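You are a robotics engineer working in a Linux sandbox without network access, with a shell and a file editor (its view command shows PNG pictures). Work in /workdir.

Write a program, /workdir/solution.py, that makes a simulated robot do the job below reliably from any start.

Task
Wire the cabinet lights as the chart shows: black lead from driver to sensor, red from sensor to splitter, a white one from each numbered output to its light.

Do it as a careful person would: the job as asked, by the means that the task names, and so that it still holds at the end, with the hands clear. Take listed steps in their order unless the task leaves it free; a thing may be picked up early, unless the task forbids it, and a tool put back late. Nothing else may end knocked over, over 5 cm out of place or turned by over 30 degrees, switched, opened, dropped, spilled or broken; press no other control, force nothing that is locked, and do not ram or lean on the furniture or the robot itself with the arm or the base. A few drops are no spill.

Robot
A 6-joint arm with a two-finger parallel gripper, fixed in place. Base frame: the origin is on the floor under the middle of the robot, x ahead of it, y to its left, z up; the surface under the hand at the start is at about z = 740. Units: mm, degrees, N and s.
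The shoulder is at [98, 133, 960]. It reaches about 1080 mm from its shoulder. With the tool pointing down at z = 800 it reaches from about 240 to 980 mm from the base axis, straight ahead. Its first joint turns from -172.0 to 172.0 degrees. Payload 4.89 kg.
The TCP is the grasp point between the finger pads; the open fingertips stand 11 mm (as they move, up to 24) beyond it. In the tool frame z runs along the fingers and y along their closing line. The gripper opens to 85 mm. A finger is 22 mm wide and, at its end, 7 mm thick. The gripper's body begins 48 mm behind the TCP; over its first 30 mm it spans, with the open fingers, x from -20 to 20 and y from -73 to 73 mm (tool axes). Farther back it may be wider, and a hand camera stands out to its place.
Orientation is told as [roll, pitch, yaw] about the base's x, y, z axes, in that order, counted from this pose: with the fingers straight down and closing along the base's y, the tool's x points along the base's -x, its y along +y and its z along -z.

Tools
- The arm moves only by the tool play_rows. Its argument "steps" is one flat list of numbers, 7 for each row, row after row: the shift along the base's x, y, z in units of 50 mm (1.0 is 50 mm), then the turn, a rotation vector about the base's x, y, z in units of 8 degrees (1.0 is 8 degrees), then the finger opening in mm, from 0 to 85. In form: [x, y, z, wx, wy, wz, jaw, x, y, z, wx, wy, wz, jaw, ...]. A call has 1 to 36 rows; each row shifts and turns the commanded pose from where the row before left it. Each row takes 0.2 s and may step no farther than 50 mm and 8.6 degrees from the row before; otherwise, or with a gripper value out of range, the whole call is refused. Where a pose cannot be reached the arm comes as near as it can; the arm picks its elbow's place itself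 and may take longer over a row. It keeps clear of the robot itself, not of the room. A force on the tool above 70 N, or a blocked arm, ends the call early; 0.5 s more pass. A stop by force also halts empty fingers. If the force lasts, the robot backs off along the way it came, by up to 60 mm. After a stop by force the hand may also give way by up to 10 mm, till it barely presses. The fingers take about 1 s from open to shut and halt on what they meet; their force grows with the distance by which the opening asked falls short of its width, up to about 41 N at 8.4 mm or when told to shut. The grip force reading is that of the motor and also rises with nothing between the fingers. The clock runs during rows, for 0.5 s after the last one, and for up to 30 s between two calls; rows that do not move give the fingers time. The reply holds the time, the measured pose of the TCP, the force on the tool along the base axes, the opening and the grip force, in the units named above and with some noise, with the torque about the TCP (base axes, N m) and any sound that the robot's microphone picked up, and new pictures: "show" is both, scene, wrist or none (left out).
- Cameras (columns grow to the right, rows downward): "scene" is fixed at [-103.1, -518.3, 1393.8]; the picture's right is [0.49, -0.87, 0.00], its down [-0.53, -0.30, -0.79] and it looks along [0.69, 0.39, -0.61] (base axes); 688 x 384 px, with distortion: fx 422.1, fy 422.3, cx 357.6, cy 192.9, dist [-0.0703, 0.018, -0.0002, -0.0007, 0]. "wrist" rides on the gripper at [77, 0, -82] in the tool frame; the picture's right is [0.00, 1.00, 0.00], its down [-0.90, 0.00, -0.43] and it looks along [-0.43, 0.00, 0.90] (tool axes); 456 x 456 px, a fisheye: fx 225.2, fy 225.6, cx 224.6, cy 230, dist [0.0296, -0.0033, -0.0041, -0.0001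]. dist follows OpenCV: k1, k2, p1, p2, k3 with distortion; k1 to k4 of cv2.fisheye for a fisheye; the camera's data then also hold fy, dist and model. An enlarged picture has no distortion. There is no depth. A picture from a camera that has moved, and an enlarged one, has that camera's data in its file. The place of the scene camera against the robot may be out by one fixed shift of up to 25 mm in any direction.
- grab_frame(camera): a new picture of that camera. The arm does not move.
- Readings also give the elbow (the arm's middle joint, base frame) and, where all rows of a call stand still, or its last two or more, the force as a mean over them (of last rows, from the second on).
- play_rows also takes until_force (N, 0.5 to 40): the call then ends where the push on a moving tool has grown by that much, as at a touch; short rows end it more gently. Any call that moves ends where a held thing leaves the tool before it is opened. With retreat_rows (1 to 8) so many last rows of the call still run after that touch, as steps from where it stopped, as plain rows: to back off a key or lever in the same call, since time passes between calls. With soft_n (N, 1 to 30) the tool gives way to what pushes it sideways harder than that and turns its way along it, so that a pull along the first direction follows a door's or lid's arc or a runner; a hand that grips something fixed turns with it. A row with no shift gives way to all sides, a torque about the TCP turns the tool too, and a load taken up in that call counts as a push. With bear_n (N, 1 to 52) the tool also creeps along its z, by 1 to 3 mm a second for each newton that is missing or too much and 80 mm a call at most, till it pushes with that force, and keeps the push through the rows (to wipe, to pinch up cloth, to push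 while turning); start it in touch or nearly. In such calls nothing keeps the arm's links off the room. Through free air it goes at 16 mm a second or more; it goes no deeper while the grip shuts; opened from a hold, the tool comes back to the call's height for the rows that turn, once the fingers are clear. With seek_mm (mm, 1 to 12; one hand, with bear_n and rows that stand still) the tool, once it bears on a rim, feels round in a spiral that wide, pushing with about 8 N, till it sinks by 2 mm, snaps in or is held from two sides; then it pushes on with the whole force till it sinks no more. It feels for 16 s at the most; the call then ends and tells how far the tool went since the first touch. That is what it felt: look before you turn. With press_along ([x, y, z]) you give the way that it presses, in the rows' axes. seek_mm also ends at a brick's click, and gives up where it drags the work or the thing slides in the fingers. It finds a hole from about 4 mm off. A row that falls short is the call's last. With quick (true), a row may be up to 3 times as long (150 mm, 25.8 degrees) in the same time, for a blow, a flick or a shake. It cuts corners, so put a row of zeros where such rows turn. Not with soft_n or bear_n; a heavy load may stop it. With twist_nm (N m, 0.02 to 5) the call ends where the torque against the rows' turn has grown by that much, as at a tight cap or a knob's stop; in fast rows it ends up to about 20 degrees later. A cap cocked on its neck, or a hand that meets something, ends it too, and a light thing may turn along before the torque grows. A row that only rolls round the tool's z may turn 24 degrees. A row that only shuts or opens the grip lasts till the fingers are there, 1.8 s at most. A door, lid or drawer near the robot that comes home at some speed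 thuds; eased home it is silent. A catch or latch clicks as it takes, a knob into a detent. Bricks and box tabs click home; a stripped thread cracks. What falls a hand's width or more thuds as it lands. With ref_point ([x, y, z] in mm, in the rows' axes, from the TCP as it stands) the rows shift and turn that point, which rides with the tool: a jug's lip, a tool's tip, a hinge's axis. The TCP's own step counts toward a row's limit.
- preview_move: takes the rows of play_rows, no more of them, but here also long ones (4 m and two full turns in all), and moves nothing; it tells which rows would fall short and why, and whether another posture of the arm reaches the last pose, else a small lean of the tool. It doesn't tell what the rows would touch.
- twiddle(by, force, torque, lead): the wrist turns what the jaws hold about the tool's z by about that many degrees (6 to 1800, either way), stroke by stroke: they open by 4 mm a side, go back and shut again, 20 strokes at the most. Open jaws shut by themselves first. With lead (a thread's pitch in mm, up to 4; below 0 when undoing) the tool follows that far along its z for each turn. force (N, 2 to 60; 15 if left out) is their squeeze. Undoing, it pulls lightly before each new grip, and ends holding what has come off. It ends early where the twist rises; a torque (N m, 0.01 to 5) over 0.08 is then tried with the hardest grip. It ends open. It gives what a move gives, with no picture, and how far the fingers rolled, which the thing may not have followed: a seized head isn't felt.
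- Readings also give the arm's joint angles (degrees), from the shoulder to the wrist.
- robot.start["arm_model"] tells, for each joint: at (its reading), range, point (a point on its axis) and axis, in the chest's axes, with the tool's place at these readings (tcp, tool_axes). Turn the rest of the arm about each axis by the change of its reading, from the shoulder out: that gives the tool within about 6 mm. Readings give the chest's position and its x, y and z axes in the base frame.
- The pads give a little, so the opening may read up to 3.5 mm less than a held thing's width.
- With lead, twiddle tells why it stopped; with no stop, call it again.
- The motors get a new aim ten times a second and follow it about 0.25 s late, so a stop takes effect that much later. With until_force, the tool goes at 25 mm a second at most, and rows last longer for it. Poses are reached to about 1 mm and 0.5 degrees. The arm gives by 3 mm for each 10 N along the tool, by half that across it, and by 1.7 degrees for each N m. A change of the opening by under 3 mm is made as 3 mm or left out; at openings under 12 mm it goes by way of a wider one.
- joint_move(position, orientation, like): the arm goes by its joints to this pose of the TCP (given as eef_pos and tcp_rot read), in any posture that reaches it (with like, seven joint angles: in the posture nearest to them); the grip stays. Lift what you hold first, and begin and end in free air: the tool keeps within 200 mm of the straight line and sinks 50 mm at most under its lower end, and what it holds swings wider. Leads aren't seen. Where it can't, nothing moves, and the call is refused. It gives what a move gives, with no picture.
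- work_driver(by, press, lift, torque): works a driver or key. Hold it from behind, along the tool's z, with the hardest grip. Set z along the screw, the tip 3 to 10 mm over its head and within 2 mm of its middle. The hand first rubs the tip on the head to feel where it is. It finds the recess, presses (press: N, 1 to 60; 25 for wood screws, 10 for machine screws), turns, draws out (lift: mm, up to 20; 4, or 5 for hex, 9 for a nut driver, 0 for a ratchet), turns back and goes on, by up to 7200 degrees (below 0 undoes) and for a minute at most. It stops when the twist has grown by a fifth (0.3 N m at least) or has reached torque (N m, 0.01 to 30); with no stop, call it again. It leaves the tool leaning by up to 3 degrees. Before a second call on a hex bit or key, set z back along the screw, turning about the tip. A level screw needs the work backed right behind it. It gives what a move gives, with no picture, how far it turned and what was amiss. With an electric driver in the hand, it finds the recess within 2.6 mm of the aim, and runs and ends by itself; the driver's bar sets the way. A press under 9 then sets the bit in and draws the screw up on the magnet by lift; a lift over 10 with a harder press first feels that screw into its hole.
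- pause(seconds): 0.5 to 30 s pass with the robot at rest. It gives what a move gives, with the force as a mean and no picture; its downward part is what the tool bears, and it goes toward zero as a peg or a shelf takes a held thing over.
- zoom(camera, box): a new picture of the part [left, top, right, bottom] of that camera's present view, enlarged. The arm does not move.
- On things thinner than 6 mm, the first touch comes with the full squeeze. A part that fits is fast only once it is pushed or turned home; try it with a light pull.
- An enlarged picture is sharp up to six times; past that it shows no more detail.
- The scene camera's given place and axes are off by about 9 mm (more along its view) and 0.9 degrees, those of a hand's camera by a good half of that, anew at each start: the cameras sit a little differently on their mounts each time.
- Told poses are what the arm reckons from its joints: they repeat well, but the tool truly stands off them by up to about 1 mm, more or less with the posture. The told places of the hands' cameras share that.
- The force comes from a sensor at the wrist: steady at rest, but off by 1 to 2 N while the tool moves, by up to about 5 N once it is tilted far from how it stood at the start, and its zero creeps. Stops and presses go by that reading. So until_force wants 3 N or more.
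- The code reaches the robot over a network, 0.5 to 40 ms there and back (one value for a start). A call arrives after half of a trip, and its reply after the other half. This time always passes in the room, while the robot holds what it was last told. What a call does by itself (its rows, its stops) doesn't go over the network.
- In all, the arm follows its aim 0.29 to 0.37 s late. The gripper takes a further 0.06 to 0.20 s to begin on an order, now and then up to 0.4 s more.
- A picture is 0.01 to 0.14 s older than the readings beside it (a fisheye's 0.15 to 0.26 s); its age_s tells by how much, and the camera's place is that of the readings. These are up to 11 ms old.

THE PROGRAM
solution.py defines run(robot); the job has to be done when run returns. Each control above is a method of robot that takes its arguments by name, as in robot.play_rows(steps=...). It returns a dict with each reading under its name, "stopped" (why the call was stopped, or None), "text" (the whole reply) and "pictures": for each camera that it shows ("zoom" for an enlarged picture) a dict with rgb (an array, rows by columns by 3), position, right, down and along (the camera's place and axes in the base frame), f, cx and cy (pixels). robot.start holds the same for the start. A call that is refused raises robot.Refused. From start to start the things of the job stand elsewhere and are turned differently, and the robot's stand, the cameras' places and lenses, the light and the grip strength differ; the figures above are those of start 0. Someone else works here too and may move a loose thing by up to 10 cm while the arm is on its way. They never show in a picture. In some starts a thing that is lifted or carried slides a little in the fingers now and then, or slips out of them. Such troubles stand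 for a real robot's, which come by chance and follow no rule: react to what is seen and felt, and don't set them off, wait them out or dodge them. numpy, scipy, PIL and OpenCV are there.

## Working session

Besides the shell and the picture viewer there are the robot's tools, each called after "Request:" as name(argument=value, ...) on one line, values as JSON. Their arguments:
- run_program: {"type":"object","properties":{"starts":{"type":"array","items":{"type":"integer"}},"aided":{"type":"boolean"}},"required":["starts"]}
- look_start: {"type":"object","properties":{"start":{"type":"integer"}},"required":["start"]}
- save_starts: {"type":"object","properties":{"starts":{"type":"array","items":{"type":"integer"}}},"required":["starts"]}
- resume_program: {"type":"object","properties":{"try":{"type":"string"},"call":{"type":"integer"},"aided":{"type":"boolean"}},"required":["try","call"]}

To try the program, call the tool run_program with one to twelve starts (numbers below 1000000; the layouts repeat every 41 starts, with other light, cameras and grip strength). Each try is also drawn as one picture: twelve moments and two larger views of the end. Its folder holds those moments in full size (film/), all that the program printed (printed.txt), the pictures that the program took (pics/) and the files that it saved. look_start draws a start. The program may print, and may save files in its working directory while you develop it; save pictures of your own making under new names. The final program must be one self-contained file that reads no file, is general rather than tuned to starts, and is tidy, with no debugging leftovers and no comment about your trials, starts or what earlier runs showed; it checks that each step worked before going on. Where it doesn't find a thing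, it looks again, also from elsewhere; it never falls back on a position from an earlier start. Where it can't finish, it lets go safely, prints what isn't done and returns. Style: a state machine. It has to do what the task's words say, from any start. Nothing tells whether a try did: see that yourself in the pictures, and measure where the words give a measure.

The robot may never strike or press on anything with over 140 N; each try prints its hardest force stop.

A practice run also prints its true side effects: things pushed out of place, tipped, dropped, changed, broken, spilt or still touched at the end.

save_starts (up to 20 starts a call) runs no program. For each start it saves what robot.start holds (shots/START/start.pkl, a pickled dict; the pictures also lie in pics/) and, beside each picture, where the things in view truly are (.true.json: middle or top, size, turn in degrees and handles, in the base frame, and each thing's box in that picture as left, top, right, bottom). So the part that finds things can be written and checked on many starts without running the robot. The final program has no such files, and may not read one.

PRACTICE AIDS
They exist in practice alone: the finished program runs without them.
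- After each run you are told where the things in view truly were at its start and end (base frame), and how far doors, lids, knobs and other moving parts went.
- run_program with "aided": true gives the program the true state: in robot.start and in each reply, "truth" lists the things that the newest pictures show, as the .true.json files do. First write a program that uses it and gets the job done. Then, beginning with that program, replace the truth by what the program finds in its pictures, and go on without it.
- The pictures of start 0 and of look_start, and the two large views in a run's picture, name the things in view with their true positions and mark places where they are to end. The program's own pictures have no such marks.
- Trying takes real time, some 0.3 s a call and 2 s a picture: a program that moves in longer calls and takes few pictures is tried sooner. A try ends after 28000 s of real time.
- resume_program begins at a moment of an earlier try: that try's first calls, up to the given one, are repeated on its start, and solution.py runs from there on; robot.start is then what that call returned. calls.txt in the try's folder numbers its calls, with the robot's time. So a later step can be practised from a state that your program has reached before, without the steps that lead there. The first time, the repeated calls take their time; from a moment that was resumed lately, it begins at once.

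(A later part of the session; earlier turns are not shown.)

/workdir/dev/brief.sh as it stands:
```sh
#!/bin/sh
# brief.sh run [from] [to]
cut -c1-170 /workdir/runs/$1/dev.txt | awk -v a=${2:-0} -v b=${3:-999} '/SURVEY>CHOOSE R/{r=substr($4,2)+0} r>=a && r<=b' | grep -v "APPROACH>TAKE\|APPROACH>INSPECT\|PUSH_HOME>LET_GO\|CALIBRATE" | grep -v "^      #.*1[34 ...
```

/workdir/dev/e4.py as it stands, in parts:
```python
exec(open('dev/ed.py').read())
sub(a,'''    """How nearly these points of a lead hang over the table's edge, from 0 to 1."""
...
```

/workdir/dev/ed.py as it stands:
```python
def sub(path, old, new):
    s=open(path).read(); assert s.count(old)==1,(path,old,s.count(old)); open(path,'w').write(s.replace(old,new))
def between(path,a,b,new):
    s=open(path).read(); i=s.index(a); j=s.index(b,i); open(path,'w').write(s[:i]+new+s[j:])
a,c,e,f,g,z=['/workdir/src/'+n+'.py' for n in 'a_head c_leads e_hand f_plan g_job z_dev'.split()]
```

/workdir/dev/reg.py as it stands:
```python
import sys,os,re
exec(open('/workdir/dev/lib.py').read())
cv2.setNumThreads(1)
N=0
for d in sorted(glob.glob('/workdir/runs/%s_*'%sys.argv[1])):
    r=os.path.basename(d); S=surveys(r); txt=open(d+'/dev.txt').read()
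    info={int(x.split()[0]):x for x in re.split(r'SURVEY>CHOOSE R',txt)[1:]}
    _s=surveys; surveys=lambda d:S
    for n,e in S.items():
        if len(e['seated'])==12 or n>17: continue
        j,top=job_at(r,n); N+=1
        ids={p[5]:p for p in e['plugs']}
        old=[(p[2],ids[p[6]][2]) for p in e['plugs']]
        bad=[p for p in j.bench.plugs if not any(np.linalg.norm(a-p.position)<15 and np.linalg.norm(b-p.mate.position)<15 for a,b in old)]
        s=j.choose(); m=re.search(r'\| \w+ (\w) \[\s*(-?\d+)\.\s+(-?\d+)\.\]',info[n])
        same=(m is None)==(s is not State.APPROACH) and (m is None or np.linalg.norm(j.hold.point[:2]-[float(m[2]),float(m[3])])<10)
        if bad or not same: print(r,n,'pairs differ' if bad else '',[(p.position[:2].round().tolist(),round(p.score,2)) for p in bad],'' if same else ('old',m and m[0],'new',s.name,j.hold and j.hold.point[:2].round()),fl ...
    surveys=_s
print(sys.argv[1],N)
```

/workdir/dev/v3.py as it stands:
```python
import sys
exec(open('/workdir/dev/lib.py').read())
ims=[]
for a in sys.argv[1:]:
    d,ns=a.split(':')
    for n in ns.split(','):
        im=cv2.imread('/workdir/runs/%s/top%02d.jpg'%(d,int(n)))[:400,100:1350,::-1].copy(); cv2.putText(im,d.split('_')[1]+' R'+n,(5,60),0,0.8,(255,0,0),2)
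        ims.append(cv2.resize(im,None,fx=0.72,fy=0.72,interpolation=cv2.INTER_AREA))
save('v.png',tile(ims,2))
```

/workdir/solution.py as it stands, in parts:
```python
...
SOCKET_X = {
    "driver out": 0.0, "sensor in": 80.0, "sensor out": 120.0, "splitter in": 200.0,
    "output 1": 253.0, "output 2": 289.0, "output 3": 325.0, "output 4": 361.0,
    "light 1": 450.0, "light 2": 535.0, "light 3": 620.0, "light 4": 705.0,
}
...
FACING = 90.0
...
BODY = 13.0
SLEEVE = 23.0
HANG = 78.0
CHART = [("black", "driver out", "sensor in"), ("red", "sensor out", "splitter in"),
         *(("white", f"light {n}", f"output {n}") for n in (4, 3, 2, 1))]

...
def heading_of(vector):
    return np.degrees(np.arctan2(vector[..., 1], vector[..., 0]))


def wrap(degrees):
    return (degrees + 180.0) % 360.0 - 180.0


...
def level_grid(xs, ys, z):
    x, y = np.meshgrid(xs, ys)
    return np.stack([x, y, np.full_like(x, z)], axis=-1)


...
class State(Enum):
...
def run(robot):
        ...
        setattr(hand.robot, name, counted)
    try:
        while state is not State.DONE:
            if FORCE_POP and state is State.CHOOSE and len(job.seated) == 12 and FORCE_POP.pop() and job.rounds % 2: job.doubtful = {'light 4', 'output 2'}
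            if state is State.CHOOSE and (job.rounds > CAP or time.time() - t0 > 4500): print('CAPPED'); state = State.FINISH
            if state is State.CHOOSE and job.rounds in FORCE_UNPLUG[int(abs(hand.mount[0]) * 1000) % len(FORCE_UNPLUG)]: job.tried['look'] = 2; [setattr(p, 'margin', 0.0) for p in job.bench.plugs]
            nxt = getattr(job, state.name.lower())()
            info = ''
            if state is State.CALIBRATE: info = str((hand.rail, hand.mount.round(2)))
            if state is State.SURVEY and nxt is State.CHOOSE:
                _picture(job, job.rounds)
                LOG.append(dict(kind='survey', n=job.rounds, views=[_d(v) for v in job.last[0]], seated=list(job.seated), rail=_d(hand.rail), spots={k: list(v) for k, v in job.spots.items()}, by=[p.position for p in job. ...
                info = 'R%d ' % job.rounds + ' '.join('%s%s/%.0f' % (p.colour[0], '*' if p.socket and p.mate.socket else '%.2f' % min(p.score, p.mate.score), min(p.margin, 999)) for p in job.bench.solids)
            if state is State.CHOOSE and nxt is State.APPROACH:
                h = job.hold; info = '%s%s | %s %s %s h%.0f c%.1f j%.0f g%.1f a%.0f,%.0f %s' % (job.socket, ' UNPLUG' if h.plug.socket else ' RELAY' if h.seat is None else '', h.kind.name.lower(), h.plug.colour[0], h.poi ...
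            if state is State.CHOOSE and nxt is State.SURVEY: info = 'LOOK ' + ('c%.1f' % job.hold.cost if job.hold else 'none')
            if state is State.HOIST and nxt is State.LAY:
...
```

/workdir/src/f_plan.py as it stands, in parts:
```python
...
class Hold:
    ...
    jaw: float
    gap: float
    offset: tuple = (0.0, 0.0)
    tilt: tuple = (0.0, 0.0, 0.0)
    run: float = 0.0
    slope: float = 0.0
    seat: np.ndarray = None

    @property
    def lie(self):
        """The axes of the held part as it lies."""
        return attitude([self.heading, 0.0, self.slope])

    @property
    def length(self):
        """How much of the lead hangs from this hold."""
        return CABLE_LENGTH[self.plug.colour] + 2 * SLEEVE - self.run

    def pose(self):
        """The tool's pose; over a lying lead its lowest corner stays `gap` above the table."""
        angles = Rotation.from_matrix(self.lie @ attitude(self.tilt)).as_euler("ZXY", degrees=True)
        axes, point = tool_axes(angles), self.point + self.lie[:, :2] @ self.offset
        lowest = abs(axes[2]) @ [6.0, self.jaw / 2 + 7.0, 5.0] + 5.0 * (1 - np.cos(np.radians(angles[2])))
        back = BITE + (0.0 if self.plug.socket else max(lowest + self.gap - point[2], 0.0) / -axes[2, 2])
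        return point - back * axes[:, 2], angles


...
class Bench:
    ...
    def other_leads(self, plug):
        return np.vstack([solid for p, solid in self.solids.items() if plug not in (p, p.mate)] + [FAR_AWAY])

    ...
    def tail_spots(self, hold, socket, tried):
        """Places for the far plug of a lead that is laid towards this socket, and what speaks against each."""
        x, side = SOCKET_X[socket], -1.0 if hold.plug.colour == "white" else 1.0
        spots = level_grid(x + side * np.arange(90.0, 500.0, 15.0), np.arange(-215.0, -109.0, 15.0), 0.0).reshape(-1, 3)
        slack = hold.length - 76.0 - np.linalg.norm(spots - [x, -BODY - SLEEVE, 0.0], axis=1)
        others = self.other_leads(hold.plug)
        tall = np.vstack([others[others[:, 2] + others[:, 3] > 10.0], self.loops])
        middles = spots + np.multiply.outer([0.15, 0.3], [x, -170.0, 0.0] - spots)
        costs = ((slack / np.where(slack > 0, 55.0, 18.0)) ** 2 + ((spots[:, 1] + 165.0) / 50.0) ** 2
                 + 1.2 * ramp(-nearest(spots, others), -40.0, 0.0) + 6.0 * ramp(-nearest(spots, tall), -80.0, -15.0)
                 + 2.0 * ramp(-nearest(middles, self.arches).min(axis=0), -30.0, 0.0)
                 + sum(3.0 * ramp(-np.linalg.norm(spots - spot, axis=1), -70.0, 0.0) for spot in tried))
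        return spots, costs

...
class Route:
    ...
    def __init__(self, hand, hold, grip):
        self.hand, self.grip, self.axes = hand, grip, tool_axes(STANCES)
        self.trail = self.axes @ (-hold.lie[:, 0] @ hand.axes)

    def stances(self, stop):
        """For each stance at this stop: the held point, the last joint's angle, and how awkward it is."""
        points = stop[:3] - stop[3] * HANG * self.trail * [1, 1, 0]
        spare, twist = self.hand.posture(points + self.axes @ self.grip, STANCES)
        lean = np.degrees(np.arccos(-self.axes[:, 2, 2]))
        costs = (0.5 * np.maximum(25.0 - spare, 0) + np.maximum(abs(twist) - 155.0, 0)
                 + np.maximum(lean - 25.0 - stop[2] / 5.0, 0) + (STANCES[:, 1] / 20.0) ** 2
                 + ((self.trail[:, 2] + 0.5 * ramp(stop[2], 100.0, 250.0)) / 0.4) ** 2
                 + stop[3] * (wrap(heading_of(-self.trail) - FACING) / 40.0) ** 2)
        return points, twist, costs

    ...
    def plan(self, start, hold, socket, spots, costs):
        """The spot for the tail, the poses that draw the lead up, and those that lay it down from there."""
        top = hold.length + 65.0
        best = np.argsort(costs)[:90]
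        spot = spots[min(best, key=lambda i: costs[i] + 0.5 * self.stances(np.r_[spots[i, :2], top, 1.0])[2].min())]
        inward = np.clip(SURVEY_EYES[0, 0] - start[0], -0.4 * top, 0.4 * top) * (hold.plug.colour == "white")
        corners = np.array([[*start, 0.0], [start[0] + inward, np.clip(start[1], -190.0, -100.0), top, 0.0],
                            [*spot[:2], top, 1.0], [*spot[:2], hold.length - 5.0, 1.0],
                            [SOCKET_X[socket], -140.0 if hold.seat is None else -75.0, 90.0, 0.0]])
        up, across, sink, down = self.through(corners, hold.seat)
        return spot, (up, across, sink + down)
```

View /workdir/dev/v.png

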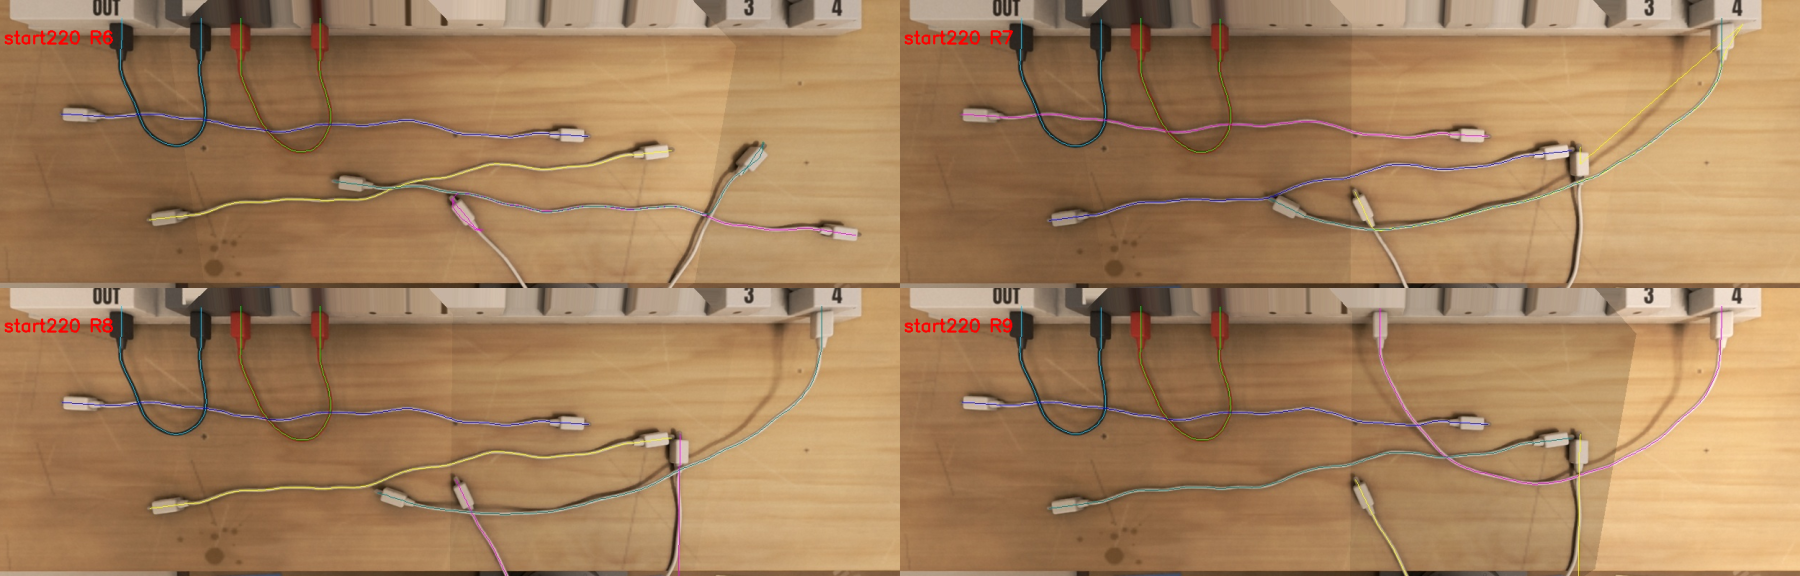

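```bash
cd /workdir; dev/brief.sh 026_start220 4 6 | cut -c1-420; dev/brief.sh 026_start224 6 7 | cut -c1-420; python dev/v3.py 026_start220:4,5 026_start224:6,7,9,12 027_start230:5 026_start208:10; tail -1 dev/reg26.txt; tail -1 dev/reg27.txt
```

```text
#136 218s R4 b*/0 r0.94/123 w0.94/127 w0.89/124 w0.90/125 w0.79/119 ; splitter in | flanks r [ 293. -115.] h26 c2.1 j26 g5.5 a-2,0 ; INSPECT>TAKE z7.7 h26 s0 0.85/0.62 j26 g5.5 a-2 ; TAKE>SWING w14.0 z29.0 ; #156 [199.7 -14.5 59.1] [ 0.3 -12.4 2.6] 14.0 snap 
#166 265s R5 b*/0 r*/0 w0.77/120 w0.93/126 w0.79/119 w0.74/116 ; light 4 RELAY | flanks w [716. -35.] h0 c2.4 j20 g1.5 a0,0 (0, 10, -25) ; INSPECT>TAKE z7.3 h-0 s1 0.69/0.50 j20 g1.5 a-6 (0, 10, -25) ; TAKE>HOIST w14.0 z30.9 ; HOIST>LAY exp [315, -200] hang [90, 0, -60] ; LAY>LET_GO
#209 361s R6 b*/0 r*/0 w0.78/33 w0.93/113 w0.90/113 w0.58/33 ; light 4 | flanks w [ 223. -163.] h172 c0.9 j26 g5.5 a-2,0 ; INSPECT>TAKE z7.8 h172 s1 0.85/0.69 j26 g5.5 a-2 ; TAKE>HOIST w14.0 z29.8 ; HOIST>LAY exp [255, -200] hang [90, 0, -30] ; #251 [695.4 -15.6 57.9] [ -1.7 -14.3 1.7] 14.0 snap 

#208 353s R6 b*/0 r*/0 w0.53/6 w0.58/23 w0.76/6 w0.80/49 ; light 4 | flanks w [ 223. -245.] h-169 c0.4 j26 g2.0 a-2,0 ; INSPECT>TAKE z7.9 h-169 s0 0.83/0.68 j26 g2.0 a-2 ; TAKE>HOIST w14.1 z27.0 ; HOIST>LAY exp [300, -200] hang [90, 0, -30] ; #248 [705.7 -14.8 57.4] [ 0. -11.8 2.8] 14.1 snap 
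#258 447s R7 b*/0 r*/0 w0.58/13 w0.91/19 w0.68/2 w0.75/7 ; CHOOSE>SURVEY LOOK none
026_start224 12 pairs differ [([314.0, -92.0], 0.97), ([651.0, -489.0], 0.0)] 
027_start230 12  [] ('old', '| cable w [465. -67.]', 'new', 'SURVEY', array([465., -67.]))
```

View /workdir/dev/v.png

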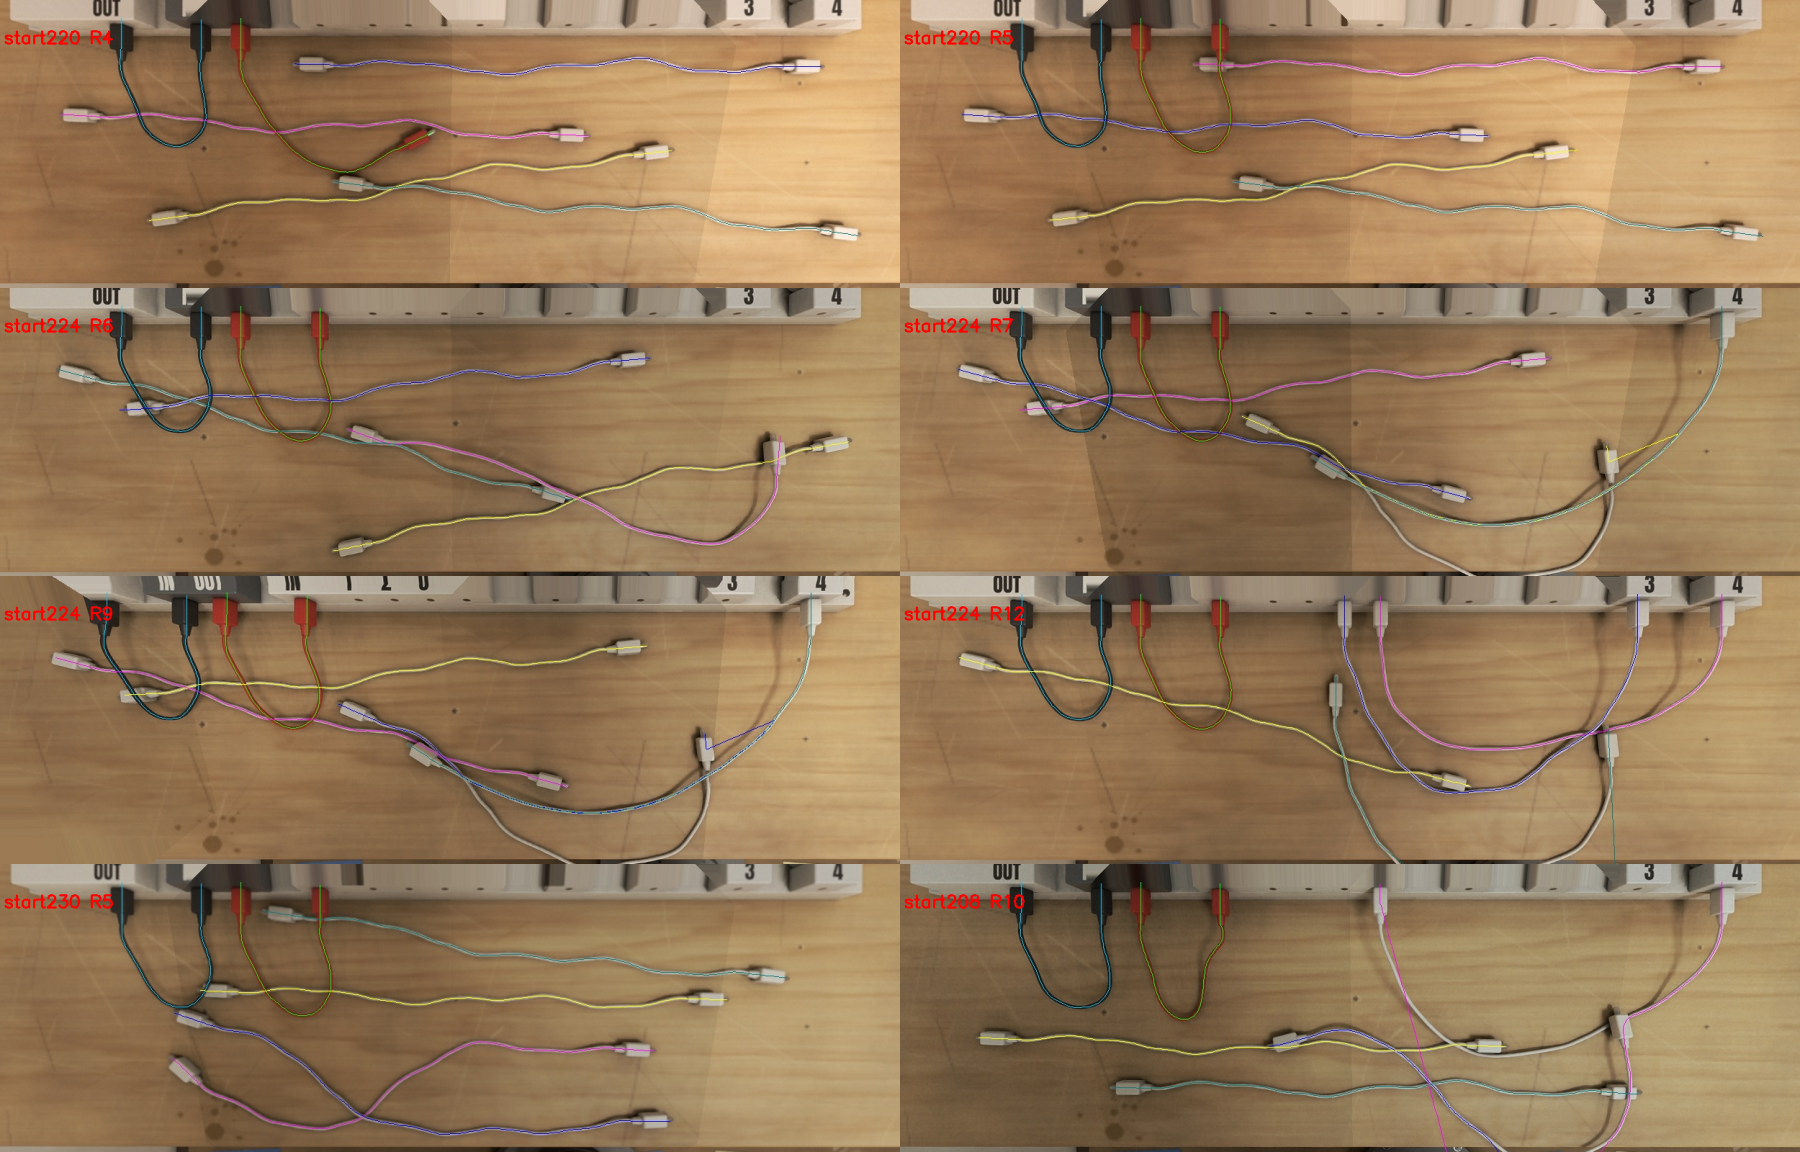

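```bash
cd /workdir; pkill -f reg.py; cat > dev/e5.py <<'E'
exec(open('dev/ed.py').read())
sub(a,'''HANG = 78.0
''','''HANG = 78.0
SPARE_X = {"black": 30.0, "red": 120.0, "white": 620.0}
''')
sub(f,'''    def pose(self):
''','''    @property
    def side(self):
        """Which way along the rail the lead's tail is laid."""
        return -1.0 if self.plug.colour == "white" else 1.0

    def goal(self, socket):
        """Where this hold is brought: before the socket, or else to the end of a place for a spare lead."""
        if self.seat is not None:
            return np.array([SOCKET_X[socket], -75.0, 90.0])
        return np.array([SPARE_X[self.plug.colour] + self.side * self.run, -125.0, 90.0])

    def pose(self):
''')
between(f,'''        """Places for the far plug of a lead that is laid''','''        others = self.other_leads(hold.plug)
''','''        """Places for the far plug of a lead, and what speaks against each.

        A lead that is laid towards its socket needs slack for the bend there; a spare one lies straight.
        """
        x, y, _ = hold.goal(socket)
        y, bend = (y, 25.0) if hold.seat is None else (-BODY - SLEEVE, 76.0)
        spots = level_grid(x + hold.side * np.arange(90.0, 545.0, 15.0), np.arange(-215.0, -109.0, 15.0), 0.0)
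        spots = spots.reshape(-1, 3)
        slack = hold.length - bend - np.linalg.norm(spots - [x, y, 0.0], axis=1)
''')
sub(f,'''        self.trail = self.axes @ (-hold.lie[:, 0] @ hand.axes)
''','''        self.trail = self.axes @ (-hold.lie[:, 0] @ hand.axes)
        self.heading = FACING + 70.0 * hold.side * (hold.seat is None)
''')
sub(f,'(wrap(heading_of(-self.trail) - FACING) / 40.0)','(wrap(heading_of(-self.trail) - self.heading) / 40.0)')
sub(f,'''[*spot[:2], hold.length - 5.0, 1.0],
                            [SOCKET_X[socket], -140.0 if hold.seat is None else -75.0, 90.0, 0.0]])''','''[*spot[:2], hold.length - 5.0, 1.0], [*hold.goal(socket), 0.0]])''')
sub(z,'''            if state is State.CALIBRATE: info''','''            if state is State.CHOOSE and nxt is State.APPROACH and job.rounds in FORCE_RELAY[int(abs(hand.mount[0]) * 1000) % len(FORCE_RELAY)] and not job.hold.plug.socket and not job.hold.plug.mate.socket: job.hold.seat = None
            if state is State.CALIBRATE: info''')
open(z,'a').write('FORCE_RELAY = [(1, 6, 7, 12, 13), (3, 4, 8, 9, 11, 12), (5, 6, 10, 11, 13, 14)]\n')
E
python dev/e5.py; awk 'length > 120 {print FILENAME": "FNR": "length}' src/[a-g]_*.py; ./build.sh dev; tail -7 solution.py; sed -n '/def tail_spots/,/return spots/p' src/f_plan.py
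```

```text
    print('END seated', len(job.seated), 'rounds', job.rounds)
    _print('END seated', len(job.seated), 'rounds', job.rounds, 'real %.0f' % (time.time() - t0))
FORCE_POP = []
FORCE_UNPLUG = [()]
FILM = False
CAP = 34
FORCE_RELAY = [(1, 6, 7, 12, 13), (3, 4, 8, 9, 11, 12), (5, 6, 10, 11, 13, 14)]
    def tail_spots(self, hold, socket, tried):
        """Places for the far plug of a lead, and what speaks against each.

        A lead that is laid towards its socket needs slack for the bend there; a spare one lies straight.
        """
        x, y, _ = hold.goal(socket)
        y, bend = (y, 25.0) if hold.seat is None else (-BODY - SLEEVE, 76.0)
        spots = level_grid(x + hold.side * np.arange(90.0, 545.0, 15.0), np.arange(-215.0, -109.0, 15.0), 0.0)
        spots = spots.reshape(-1, 3)
        slack = hold.length - bend - np.linalg.norm(spots - [x, y, 0.0], axis=1)
        others = self.other_leads(hold.plug)
        tall = np.vstack([others[others[:, 2] + others[:, 3] > 10.0], self.loops])
        middles = spots + np.multiply.outer([0.15, 0.3], [x, -170.0, 0.0] - spots)
        costs = ((slack / np.where(slack > 0, 55.0, 18.0)) ** 2 + ((spots[:, 1] + 165.0) / 50.0) ** 2
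                 + 1.2 * ramp(-nearest(spots, others), -40.0, 0.0) + 6.0 * ramp(-nearest(spots, tall), -80.0, -15.0)
                 + 2.0 * ramp(-nearest(middles, self.arches).min(axis=0), -30.0, 0.0)
                 + sum(3.0 * ramp(-np.linalg.norm(spots - spot, axis=1), -70.0, 0.0) for spot in tried))
        return spots, costs
```

Request:
run_program(starts=[231,220,224,208,235,236,237,238,239,240])

```text
start 231: the program ran to its end; ended at 1297 s after 720 calls; force stops 0; side effects: none; picture: runs/028_start231/film.png
truly, at the start (base frame, mm): black lead middle [606.0, -514.0, 743.0]; black plug middle [732.0, -526.0, 747.0], turned -171.0 degrees; black plug middle [480.0, -502.0, 747.0], turned -172.0 degrees; red lead middle [159.0, -530.0, 743.0]; red plug middle [295.0, -522.0, 747.0], turned -163.0 degrees; red plug middle [22.0, -539.0, 747.0], turned -155.0 degrees; white lead middle [398.0, -467.0, 742.0]; white plug middle [664.0, -466.0, 747.0], turned -161.0 degrees; white plug middle [131.0, -468.0, 747.0], turned -167.0 degrees; white lead middle [255.0, -446.0, 742.0]; white plug middle [521.0, -429.0, 747.0], turned -157.0 degrees; white plug middle [-11.0, -463.0, 747.0], turned -164.0 degrees; white lead middle [416.0, -379.0, 743.0]; white plug middle [673.0, -371.0, 747.0], turned 161.0 degrees; white plug middle [155.0, -394.0, 747.0], turned -71.0 degrees; white lead middle [344.0, -389.0, 744.0]
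truly, at the end (base frame, mm): black lead middle [683.0, -492.0, 771.0]; black plug middle [725.0, -561.0, 778.0], turned 90.0 degrees; black plug middle [645.0, -562.0, 777.0], turned 180.0 degrees; red lead middle [559.0, -488.0, 764.0]; red plug middle [605.0, -562.0, 777.0], turned -43.0 degrees; red plug middle [525.0, -561.0, 776.0], turned 56.0 degrees; white lead middle [311.0, -437.0, 754.0]; white plug middle [190.0, -562.0, 777.0], turned -180.0 degrees; white plug middle [436.0, -562.0, 777.0], turned 99.0 degrees; white lead middle [367.0, -429.0, 756.0]; white plug middle [275.0, -562.0, 777.0], turned -79.0 degrees; white plug middle [472.0, -562.0, 777.0], turned 0.0 degrees; white lead middle [257.0, -442.0, 755.0]; white plug middle [105.0, -562.0, 777.0], turned -59.0 degrees; white plug middle [400.0, -562.0, 777.0], turned 0.0 degrees; white lead middle [187.0, -455.0, 756.0]
END seated 12 rounds 18 real 3077

start 220: the program ran to its end; ended at 1617 s after 836 calls; force stops 0; side effects: none; picture: runs/028_start220/film.png
truly, at the start (base frame, mm): black lead middle [463.0, -573.0, 743.0]; black plug middle [589.0, -563.0, 747.0], turned -160.0 degrees; black plug middle [336.0, -584.0, 747.0], turned -162.0 degrees; red lead middle [77.0, -554.0, 743.0]; red plug middle [214.0, -552.0, 747.0], turned -166.0 degrees; red plug middle [-60.0, -557.0, 747.0], turned -158.0 degrees; white lead middle [431.0, -526.0, 742.0]; white plug middle [697.0, -536.0, 747.0], turned -163.0 degrees; white plug middle [164.0, -515.0, 747.0], turned -170.0 degrees; white lead middle [177.0, -591.0, 742.0]; white plug middle [444.0, -592.0, 747.0], turned -161.0 degrees; white plug middle [-90.0, -589.0, 747.0], turned -168.0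 degrees; white lead middle [338.0, -461.0, 742.0]; white plug middle [602.0, -425.0, 747.0], turned -134.0 degrees; white plug middle [73.0, -496.0, 747.0], turned -168.0 degrees; white lead middle [136.0, -435.0, 743.0]
truly, at the end (base frame, mm): black lead middle [581.0, -543.0, 768.0]; black plug middle [625.0, -612.0, 777.0], turned -57.0 degrees; black plug middle [545.0, -612.0, 777.0], turned 152.0 degrees; red lead middle [460.0, -539.0, 762.0]; red plug middle [505.0, -612.0, 777.0], turned -117.0 degrees; red plug middle [425.0, -612.0, 777.0], turned 170.0 degrees; white lead middle [268.0, -480.0, 756.0]; white plug middle [372.0, -612.0, 777.0], turned -180.0 degrees; white plug middle [175.0, -612.0, 777.0], turned 56.0 degrees; white lead middle [113.0, -517.0, 759.0]; white plug middle [-80.0, -612.0, 777.0], turned 179.0 degrees; white plug middle [264.0, -612.0, 777.0], turned 168.0 degrees; white lead middle [160.0, -494.0, 756.0]; white plug middle [300.0, -612.0, 777.0], turned 180.0 degrees; white plug middle [5.0, -612.0, 777.0], turned 179.0 degrees; white lead middle [206.0, -484.0, 757.0]
END seated 12 rounds 21 real 3726

start 224: the program ran to its end; ended at 1245 s after 692 calls; force stops 0; side effects: none; picture: runs/028_start224/film.png
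truly, at the start (base frame, mm): black lead middle [633.0, -574.0, 743.0]; black plug middle [757.0, -602.0, 747.0], turned -177.0 degrees; black plug middle [509.0, -546.0, 747.0], turned 177.0 degrees; red lead middle [319.0, -522.0, 743.0]; red plug middle [455.0, -501.0, 747.0], turned -158.0 degrees; red plug middle [184.0, -544.0, 747.0], turned -150.0 degrees; white lead middle [513.0, -558.0, 743.0]; white plug middle [778.0, -532.0, 747.0], turned -172.0 degrees; white plug middle [248.0, -584.0, 747.0], turned 162.0 degrees; white lead middle [331.0, -602.0, 742.0]; white plug middle [598.0, -591.0, 747.0], turned -159.0 degrees; white plug middle [65.0, -612.0, 747.0], turned -165.0 degrees; white lead middle [592.0, -504.0, 742.0]; white plug middle [851.0, -569.0, 747.0], turned -115.0 degrees; white plug middle [334.0, -438.0, 747.0], turned 126.0 degrees; white lead middle [291.0, -437.0, 742.0]
truly, at the end (base frame, mm): black lead middle [731.0, -543.0, 770.0]; black plug middle [695.0, -612.0, 777.0], turned 27.0 degrees; black plug middle [775.0, -612.0, 777.0], turned 179.0 degrees; red lead middle [608.0, -538.0, 767.0]; red plug middle [575.0, -612.0, 777.0], turned -73.0 degrees; red plug middle [655.0, -612.0, 777.0], turned 85.0 degrees; white lead middle [310.0, -492.0, 756.0]; white plug middle [450.0, -612.0, 777.0], turned 180.0 degrees; white plug middle [155.0, -612.0, 777.0], turned 15.0 degrees; white lead middle [363.0, -486.0, 754.0]; white plug middle [486.0, -612.0, 777.0], turned -49.0 degrees; white plug middle [240.0, -612.0, 777.0], turned 0.0 degrees; white lead middle [414.0, -479.0, 757.0]; white plug middle [522.0, -612.0, 777.0], turned -180.0 degrees; white plug middle [325.0, -612.0, 777.0], turned 106.0 degrees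; white lead middle [237.0, -504.0, 757.0]
END seated 12 rounds 17 real 2855

start 208: the program ran to its end; ended at 1321 s after 713 calls; force stops 0; side effects: none; picture: runs/028_start208/film.png
truly, at the start (base frame, mm): black lead middle [795.0, -130.0, 743.0]; black plug middle [894.0, -51.0, 747.0], turned -127.0 degrees; black plug middle [696.0, -209.0, 747.0], turned -128.0 degrees; red lead middle [510.0, -389.0, 744.0]; red plug middle [613.0, -302.0, 747.0], turned 174.0 degrees; red plug middle [405.0, -475.0, 747.0], turned -117.0 degrees; white lead middle [688.0, -310.0, 742.0]; white plug middle [868.0, -114.0, 747.0], turned -113.0 degrees; white plug middle [508.0, -507.0, 747.0], turned -119.0 degrees; white lead middle [488.0, -391.0, 742.0]; white plug middle [640.0, -175.0, 747.0], turned -115.0 degrees; white plug middle [336.0, -606.0, 747.0], turned -116.0 degrees; white lead middle [618.0, -176.0, 742.0]; white plug middle [814.0, 5.0, 747.0], turned -118.0 degrees; white plug middle [422.0, -357.0, 747.0], turned -125.0 degrees; white lead middle [483.0, -247.0, 742.0]
truly, at the end (base frame, mm): black lead middle [795.0, -114.0, 770.0]; black plug middle [875.0, -132.0, 777.0], turned -113.0 degrees; black plug middle [818.0, -189.0, 777.0], turned -135.0 degrees; red lead middle [712.0, -191.0, 768.0]; red plug middle [733.0, -273.0, 776.0], turned 133.0 degrees; red plug middle [790.0, -217.0, 777.0], turned 44.0 degrees; white lead middle [520.0, -302.0, 759.0]; white plug middle [556.0, -450.0, 777.0], turned -20.0 degrees; white plug middle [696.0, -311.0, 777.0], turned 45.0 degrees; white lead middle [427.0, -429.0, 753.0]; white plug middle [619.0, -387.0, 777.0], turned -40.0 degrees; white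 plug middle [376.0, -630.0, 777.0], turned 128.0 degrees; white lead middle [499.0, -329.0, 755.0]; white plug middle [496.0, -510.0, 777.0], turned -17.0 degrees; white plug middle [670.0, -336.0, 777.0], turned 45.0 degrees; white lead middle [456.0, -381.0, 755.0]
END seated 12 rounds 18 real 3087

start 235: the program ran to its end; ended at 1164 s after 662 calls; force stops 0; side effects: none; picture: runs/028_start235/film.png
truly, at the start (base frame, mm): black lead middle [683.0, 478.0, 743.0]; black plug middle [692.0, 605.0, 747.0], turned -66.0 degrees; black plug middle [677.0, 351.0, 747.0], turned -70.0 degrees; red lead middle [617.0, 176.0, 743.0]; red plug middle [595.0, 311.0, 747.0], turned -68.0 degrees; red plug middle [640.0, 41.0, 747.0], turned -59.0 degrees; white lead middle [704.0, 430.0, 742.0]; white plug middle [695.0, 697.0, 747.0], turned -71.0 degrees; white plug middle [711.0, 164.0, 747.0], turned -76.0 degrees; white lead middle [586.0, 221.0, 743.0]; white plug middle [567.0, 483.0, 747.0], turned -101.0 degrees; white plug middle [611.0, -41.0, 747.0], turned -69.0 degrees; white lead middle [548.0, 343.0, 743.0]; white plug middle [516.0, 607.0, 747.0], turned -63.0 degrees; white plug middle [600.0, 83.0, 751.0], turned 164.0 degrees; white lead middle [528.0, 204.0, 742.0]
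truly, at the end (base frame, mm): black lead middle [643.0, 580.0, 769.0]; black plug middle [712.0, 545.0, 777.0], turned 16.0 degrees; black plug middle [712.0, 625.0, 777.0], turned 68.0 degrees; red lead middle [640.0, 462.0, 759.0]; red plug middle [712.0, 425.0, 777.0], turned 26.0 degrees; red plug middle [712.0, 505.0, 777.0], turned 116.0 degrees; white lead middle [581.0, 275.0, 754.0]; white plug middle [711.0, 175.0, 777.0], turned 71.0 degrees; white plug middle [712.0, 372.0, 777.0], turned 90.0 degrees; white lead middle [604.0, 91.0, 755.0]; white plug middle [712.0, -80.0, 777.0], turned 28.0 degrees; white plug middle [712.0, 264.0, 777.0], turned 90.0 degrees; white lead middle [584.0, 206.0, 757.0]; white plug middle [712.0, 336.0, 777.0], turned -90.0 degrees; white plug middle [712.0, 90.0, 777.0], turned -152.0 degrees; white lead middle [595.0, 154.0, 754.0]
END seated 12 rounds 17 real 2692

start 236: the program ran to its end; ended at 1324 s after 717 calls; force stops 0; side effects: none; picture: runs/028_start236/film.png
truly, at the start (base frame, mm): black lead middle [720.0, -589.0, 745.0]; black plug middle [846.0, -606.0, 747.0], turned 116.0 degrees; black plug middle [595.0, -571.0, 747.0], turned -175.0 degrees; red lead middle [360.0, -634.0, 743.0]; red plug middle [497.0, -625.0, 747.0], turned -166.0 degrees; red plug middle [224.0, -645.0, 747.0], turned -155.0 degrees; white lead middle [552.0, -616.0, 742.0]; white plug middle [811.0, -573.0, 747.0], turned -162.0 degrees; white plug middle [294.0, -665.0, 747.0], turned -166.0 degrees; white lead middle [377.0, -544.0, 742.0]; white plug middle [643.0, -530.0, 747.0], turned -158.0 degrees; white plug middle [111.0, -561.0, 747.0], turned -178.0 degrees; white lead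 middle [454.0, -600.0, 743.0]; white plug middle [716.0, -639.0, 747.0], turned 134.0 degrees; white plug middle [190.0, -602.0, 747.0], turned -176.0 degrees; white lead middle [424.0, -464.0, 742.0]
truly, at the end (base frame, mm): black lead middle [732.0, -593.0, 765.0]; black plug middle [775.0, -662.0, 777.0], turned -1.0 degrees; black plug middle [695.0, -661.0, 776.0], turned 81.0 degrees; red lead middle [608.0, -588.0, 766.0]; red plug middle [655.0, -662.0, 777.0], turned -67.0 degrees; red plug middle [575.0, -662.0, 777.0], turned 87.0 degrees; white lead middle [237.0, -552.0, 756.0]; white plug middle [414.0, -662.0, 777.0], turned 180.0 degrees; white plug middle [70.0, -662.0, 777.0], turned 98.0 degrees; white lead middle [415.0, -529.0, 757.0]; white plug middle [522.0, -662.0, 777.0], turned -180.0 degrees; white plug middle [325.0, -662.0, 777.0], turned 84.0 degrees; white lead middle [308.0, -543.0, 754.0]; white plug middle [155.0, -662.0, 777.0], turned -84.0 degrees; white plug middle [450.0, -662.0, 777.0], turned 74.0 degrees; white lead middle [360.0, -535.0, 755.0]
END seated 12 rounds 18 real 3086

start 237: the program ran to its end; ended at 1260 s after 688 calls; force stops 0; side effects: none; picture: runs/028_start237/film.png
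truly, at the start (base frame, mm): black lead middle [553.0, -502.0, 743.0]; black plug middle [680.0, -490.0, 747.0], turned -175.0 degrees; black plug middle [427.0, -513.0, 747.0], turned -156.0 degrees; red lead middle [217.0, -471.0, 743.0]; red plug middle [354.0, -467.0, 747.0], turned -174.0 degrees; red plug middle [80.0, -482.0, 747.0], turned -164.0 degrees; white lead middle [456.0, -453.0, 742.0]; white plug middle [719.0, -411.0, 747.0], turned -151.0 degrees; white plug middle [194.0, -499.0, 747.0], turned -143.0 degrees; white lead middle [330.0, -372.0, 742.0]; white plug middle [597.0, -368.0, 747.0], turned -160.0 degrees; white plug middle [64.0, -375.0, 747.0], turned -167.0 degrees; white lead middle [329.0, -452.0, 743.0]; white plug middle [594.0, -479.0, 747.0], turned 80.0 degrees; white plug middle [65.0, -413.0, 747.0], turned -158.0 degrees; white lead middle [179.0, -334.0, 742.0]
truly, at the end (base frame, mm): black lead middle [630.0, -443.0, 770.0]; black plug middle [675.0, -512.0, 777.0], turned 0.0 degrees; black plug middle [595.0, -512.0, 777.0], turned -87.0 degrees; red lead middle [509.0, -438.0, 766.0]; red plug middle [475.0, -512.0, 777.0], turned -81.0 degrees; red plug middle [555.0, -512.0, 777.0], turned 133.0 degrees; white lead middle [313.0, -379.0, 758.0]; white plug middle [422.0, -512.0, 777.0], turned -180.0 degrees; white plug middle [225.0, -512.0, 777.0], turned 116.0 degrees; white lead middle [258.0, -383.0, 757.0]; white plug middle [386.0, -512.0, 777.0], turned -180.0 degrees; white plug middle [140.0, -511.0, 776.0], turned 107.0 degrees; white lead middle [212.0, -393.0, 755.0]; white plug middle [350.0, -512.0, 777.0], turned -180.0 degrees; white plug middle [55.0, -511.0, 777.0], turned 7.0 degrees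; white lead middle [139.0, -404.0, 754.0]
END seated 12 rounds 18 real 2888

start 238: the program ran to its end; ended at 1340 s after 720 calls; force stops 0; side effects: none; picture: runs/028_start238/film.png
truly, at the start (base frame, mm): black lead middle [578.0, 604.0, 745.0]; black plug middle [590.0, 730.0, 747.0], turned -165.0 degrees; black plug middle [554.0, 480.0, 747.0], turned -104.0 degrees; red lead middle [577.0, 225.0, 743.0]; red plug middle [567.0, 362.0, 747.0], turned -72.0 degrees; red plug middle [588.0, 89.0, 747.0], turned -64.0 degrees; white lead middle [584.0, 489.0, 742.0]; white plug middle [552.0, 754.0, 747.0], turned -65.0 degrees; white plug middle [615.0, 224.0, 747.0], turned -61.0 degrees; white lead middle [525.0, 216.0, 742.0]; white plug middle [537.0, 483.0, 747.0], turned -91.0 degrees; white plug middle [511.0, -50.0, 747.0], turned -82.0 degrees; white lead middle [467.0, 383.0, 742.0]; white plug middle [430.0, 647.0, 747.0], turned -64.0 degrees; white plug middle [508.0, 120.0, 747.0], turned -69.0 degrees; white lead middle [429.0, 334.0, 743.0]
truly, at the end (base frame, mm): black lead middle [543.0, 630.0, 768.0]; black plug middle [612.0, 675.0, 777.0], turned 170.0 degrees; black plug middle [611.0, 595.0, 776.0], turned 175.0 degrees; red lead middle [538.0, 508.0, 767.0]; red plug middle [612.0, 555.0, 777.0], turned 1.0 degrees; red plug middle [612.0, 475.0, 777.0], turned 16.0 degrees; white lead middle [480.0, 320.0, 754.0]; white plug middle [612.0, 225.0, 777.0], turned -37.0 degrees; white plug middle [612.0, 422.0, 777.0], turned -145.0 degrees; white lead middle [503.0, 140.0, 754.0]; white plug middle [612.0, -30.0, 777.0], turned -16.0 degrees; white plug middle [612.0, 314.0, 777.0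], turned 90.0 degrees; white lead middle [492.0, 204.0, 755.0]; white plug middle [612.0, 55.0, 777.0], turned 29.0 degrees; white plug middle [612.0, 350.0, 777.0], turned 90.0 degrees; white lead middle [484.0, 257.0, 754.0]
END seated 12 rounds 18 real 2902

start 239: the program ran to its end; ended at 1273 s after 689 calls; force stops 0; side effects: none; picture: runs/028_start239/film.png
truly, at the start (base frame, mm): black lead middle [621.0, -531.0, 743.0]; black plug middle [745.0, -557.0, 747.0], turned -177.0 degrees; black plug middle [497.0, -504.0, 747.0], turned -179.0 degrees; red lead middle [225.0, -510.0, 743.0]; red plug middle [361.0, -506.0, 747.0], turned -164.0 degrees; red plug middle [88.0, -515.0, 747.0], turned -157.0 degrees; white lead middle [498.0, -466.0, 742.0]; white plug middle [765.0, -464.0, 747.0], turned -161.0 degrees; white plug middle [232.0, -467.0, 747.0], turned -167.0 degrees; white lead middle [301.0, -487.0, 742.0]; white plug middle [561.0, -546.0, 747.0], turned -174.0 degrees; white plug middle [41.0, -428.0, 747.0], turned 180.0 degrees; white lead middle [612.0, -398.0, 742.0]; white plug middle [880.0, -400.0, 747.0], turned -150.0 degrees; white plug middle [345.0, -402.0, 747.0], turned -156.0 degrees; white lead middle [443.0, -378.0, 742.0]
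truly, at the end (base frame, mm): black lead middle [731.0, -493.0, 767.0]; black plug middle [695.0, -562.0, 776.0], turned -84.0 degrees; black plug middle [775.0, -562.0, 777.0], turned 178.0 degrees; red lead middle [609.0, -488.0, 766.0]; red plug middle [575.0, -562.0, 777.0], turned -97.0 degrees; red plug middle [655.0, -561.0, 776.0], turned 88.0 degrees; white lead middle [307.0, -442.0, 757.0]; white plug middle [155.0, -561.0, 777.0], turned 121.0 degrees; white plug middle [450.0, -562.0, 777.0], turned -180.0 degrees; white lead middle [242.0, -454.0, 756.0]; white plug middle [414.0, -561.0, 776.0], turned 98.0 degrees; white plug middle [70.0, -561.0, 777.0], turned 99.0 degrees; white lead middle [416.0, -428.0, 757.0]; white plug middle [522.0, -562.0, 777.0], turned 180.0 degrees; white plug middle [325.0, -561.0, 776.0], turned 98.0 degrees; white lead middle [372.0, -435.0, 754.0]
END seated 12 rounds 17 real 2916

start 240: the program ran to its end; ended at 1295 s after 708 calls; force stops 0; side effects: none; picture: runs/028_start240/film.png
truly, at the start (base frame, mm): black lead middle [458.0, -554.0, 743.0]; black plug middle [584.0, -564.0, 747.0], turned -170.0 degrees; black plug middle [332.0, -543.0, 747.0], turned -172.0 degrees; red lead middle [95.0, -540.0, 743.0]; red plug middle [232.0, -543.0, 747.0], turned -168.0 degrees; red plug middle [-41.0, -539.0, 747.0], turned -160.0 degrees; white lead middle [439.0, -475.0, 742.0]; white plug middle [705.0, -453.0, 747.0], turned -156.0 degrees; white plug middle [173.0, -495.0, 747.0], turned -163.0 degrees; white lead middle [316.0, -378.0, 743.0]; white plug middle [575.0, -346.0, 747.0], turned -77.0 degrees; white plug middle [69.0, -315.0, 747.0], turned 50.0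 degrees; white lead middle [249.0, -463.0, 743.0]; white plug middle [515.0, -443.0, 747.0], turned -179.0 degrees; white plug middle [-15.0, -484.0, 747.0], turned -167.0 degrees; white lead middle [151.0, -438.0, 743.0]
truly, at the end (base frame, mm): black lead middle [582.0, -492.0, 774.0]; black plug middle [545.0, -562.0, 777.0], turned 0.0 degrees; black plug middle [625.0, -562.0, 777.0], turned 0.0 degrees; red lead middle [459.0, -488.0, 764.0]; red plug middle [505.0, -562.0, 777.0], turned -3.0 degrees; red plug middle [425.0, -561.0, 776.0], turned 86.0 degrees; white lead middle [266.0, -429.0, 757.0]; white plug middle [175.0, -562.0, 777.0], turned -105.0 degrees; white plug middle [372.0, -562.0, 777.0], turned 0.0 degrees; white lead middle [204.0, -439.0, 755.0]; white plug middle [336.0, -562.0, 777.0], turned 180.0 degrees; white plug middle [90.0, -562.0, 777.0], turned 12.0 degrees; white lead middle [158.0, -444.0, 753.0]; white plug middle [300.0, -561.0, 777.0], turned -166.0 degrees; white plug middle [5.0, -562.0, 777.0], turned 2.0 degrees; white lead middle [85.0, -458.0, 755.0]
END seated 12 rounds 18 real 3027
```

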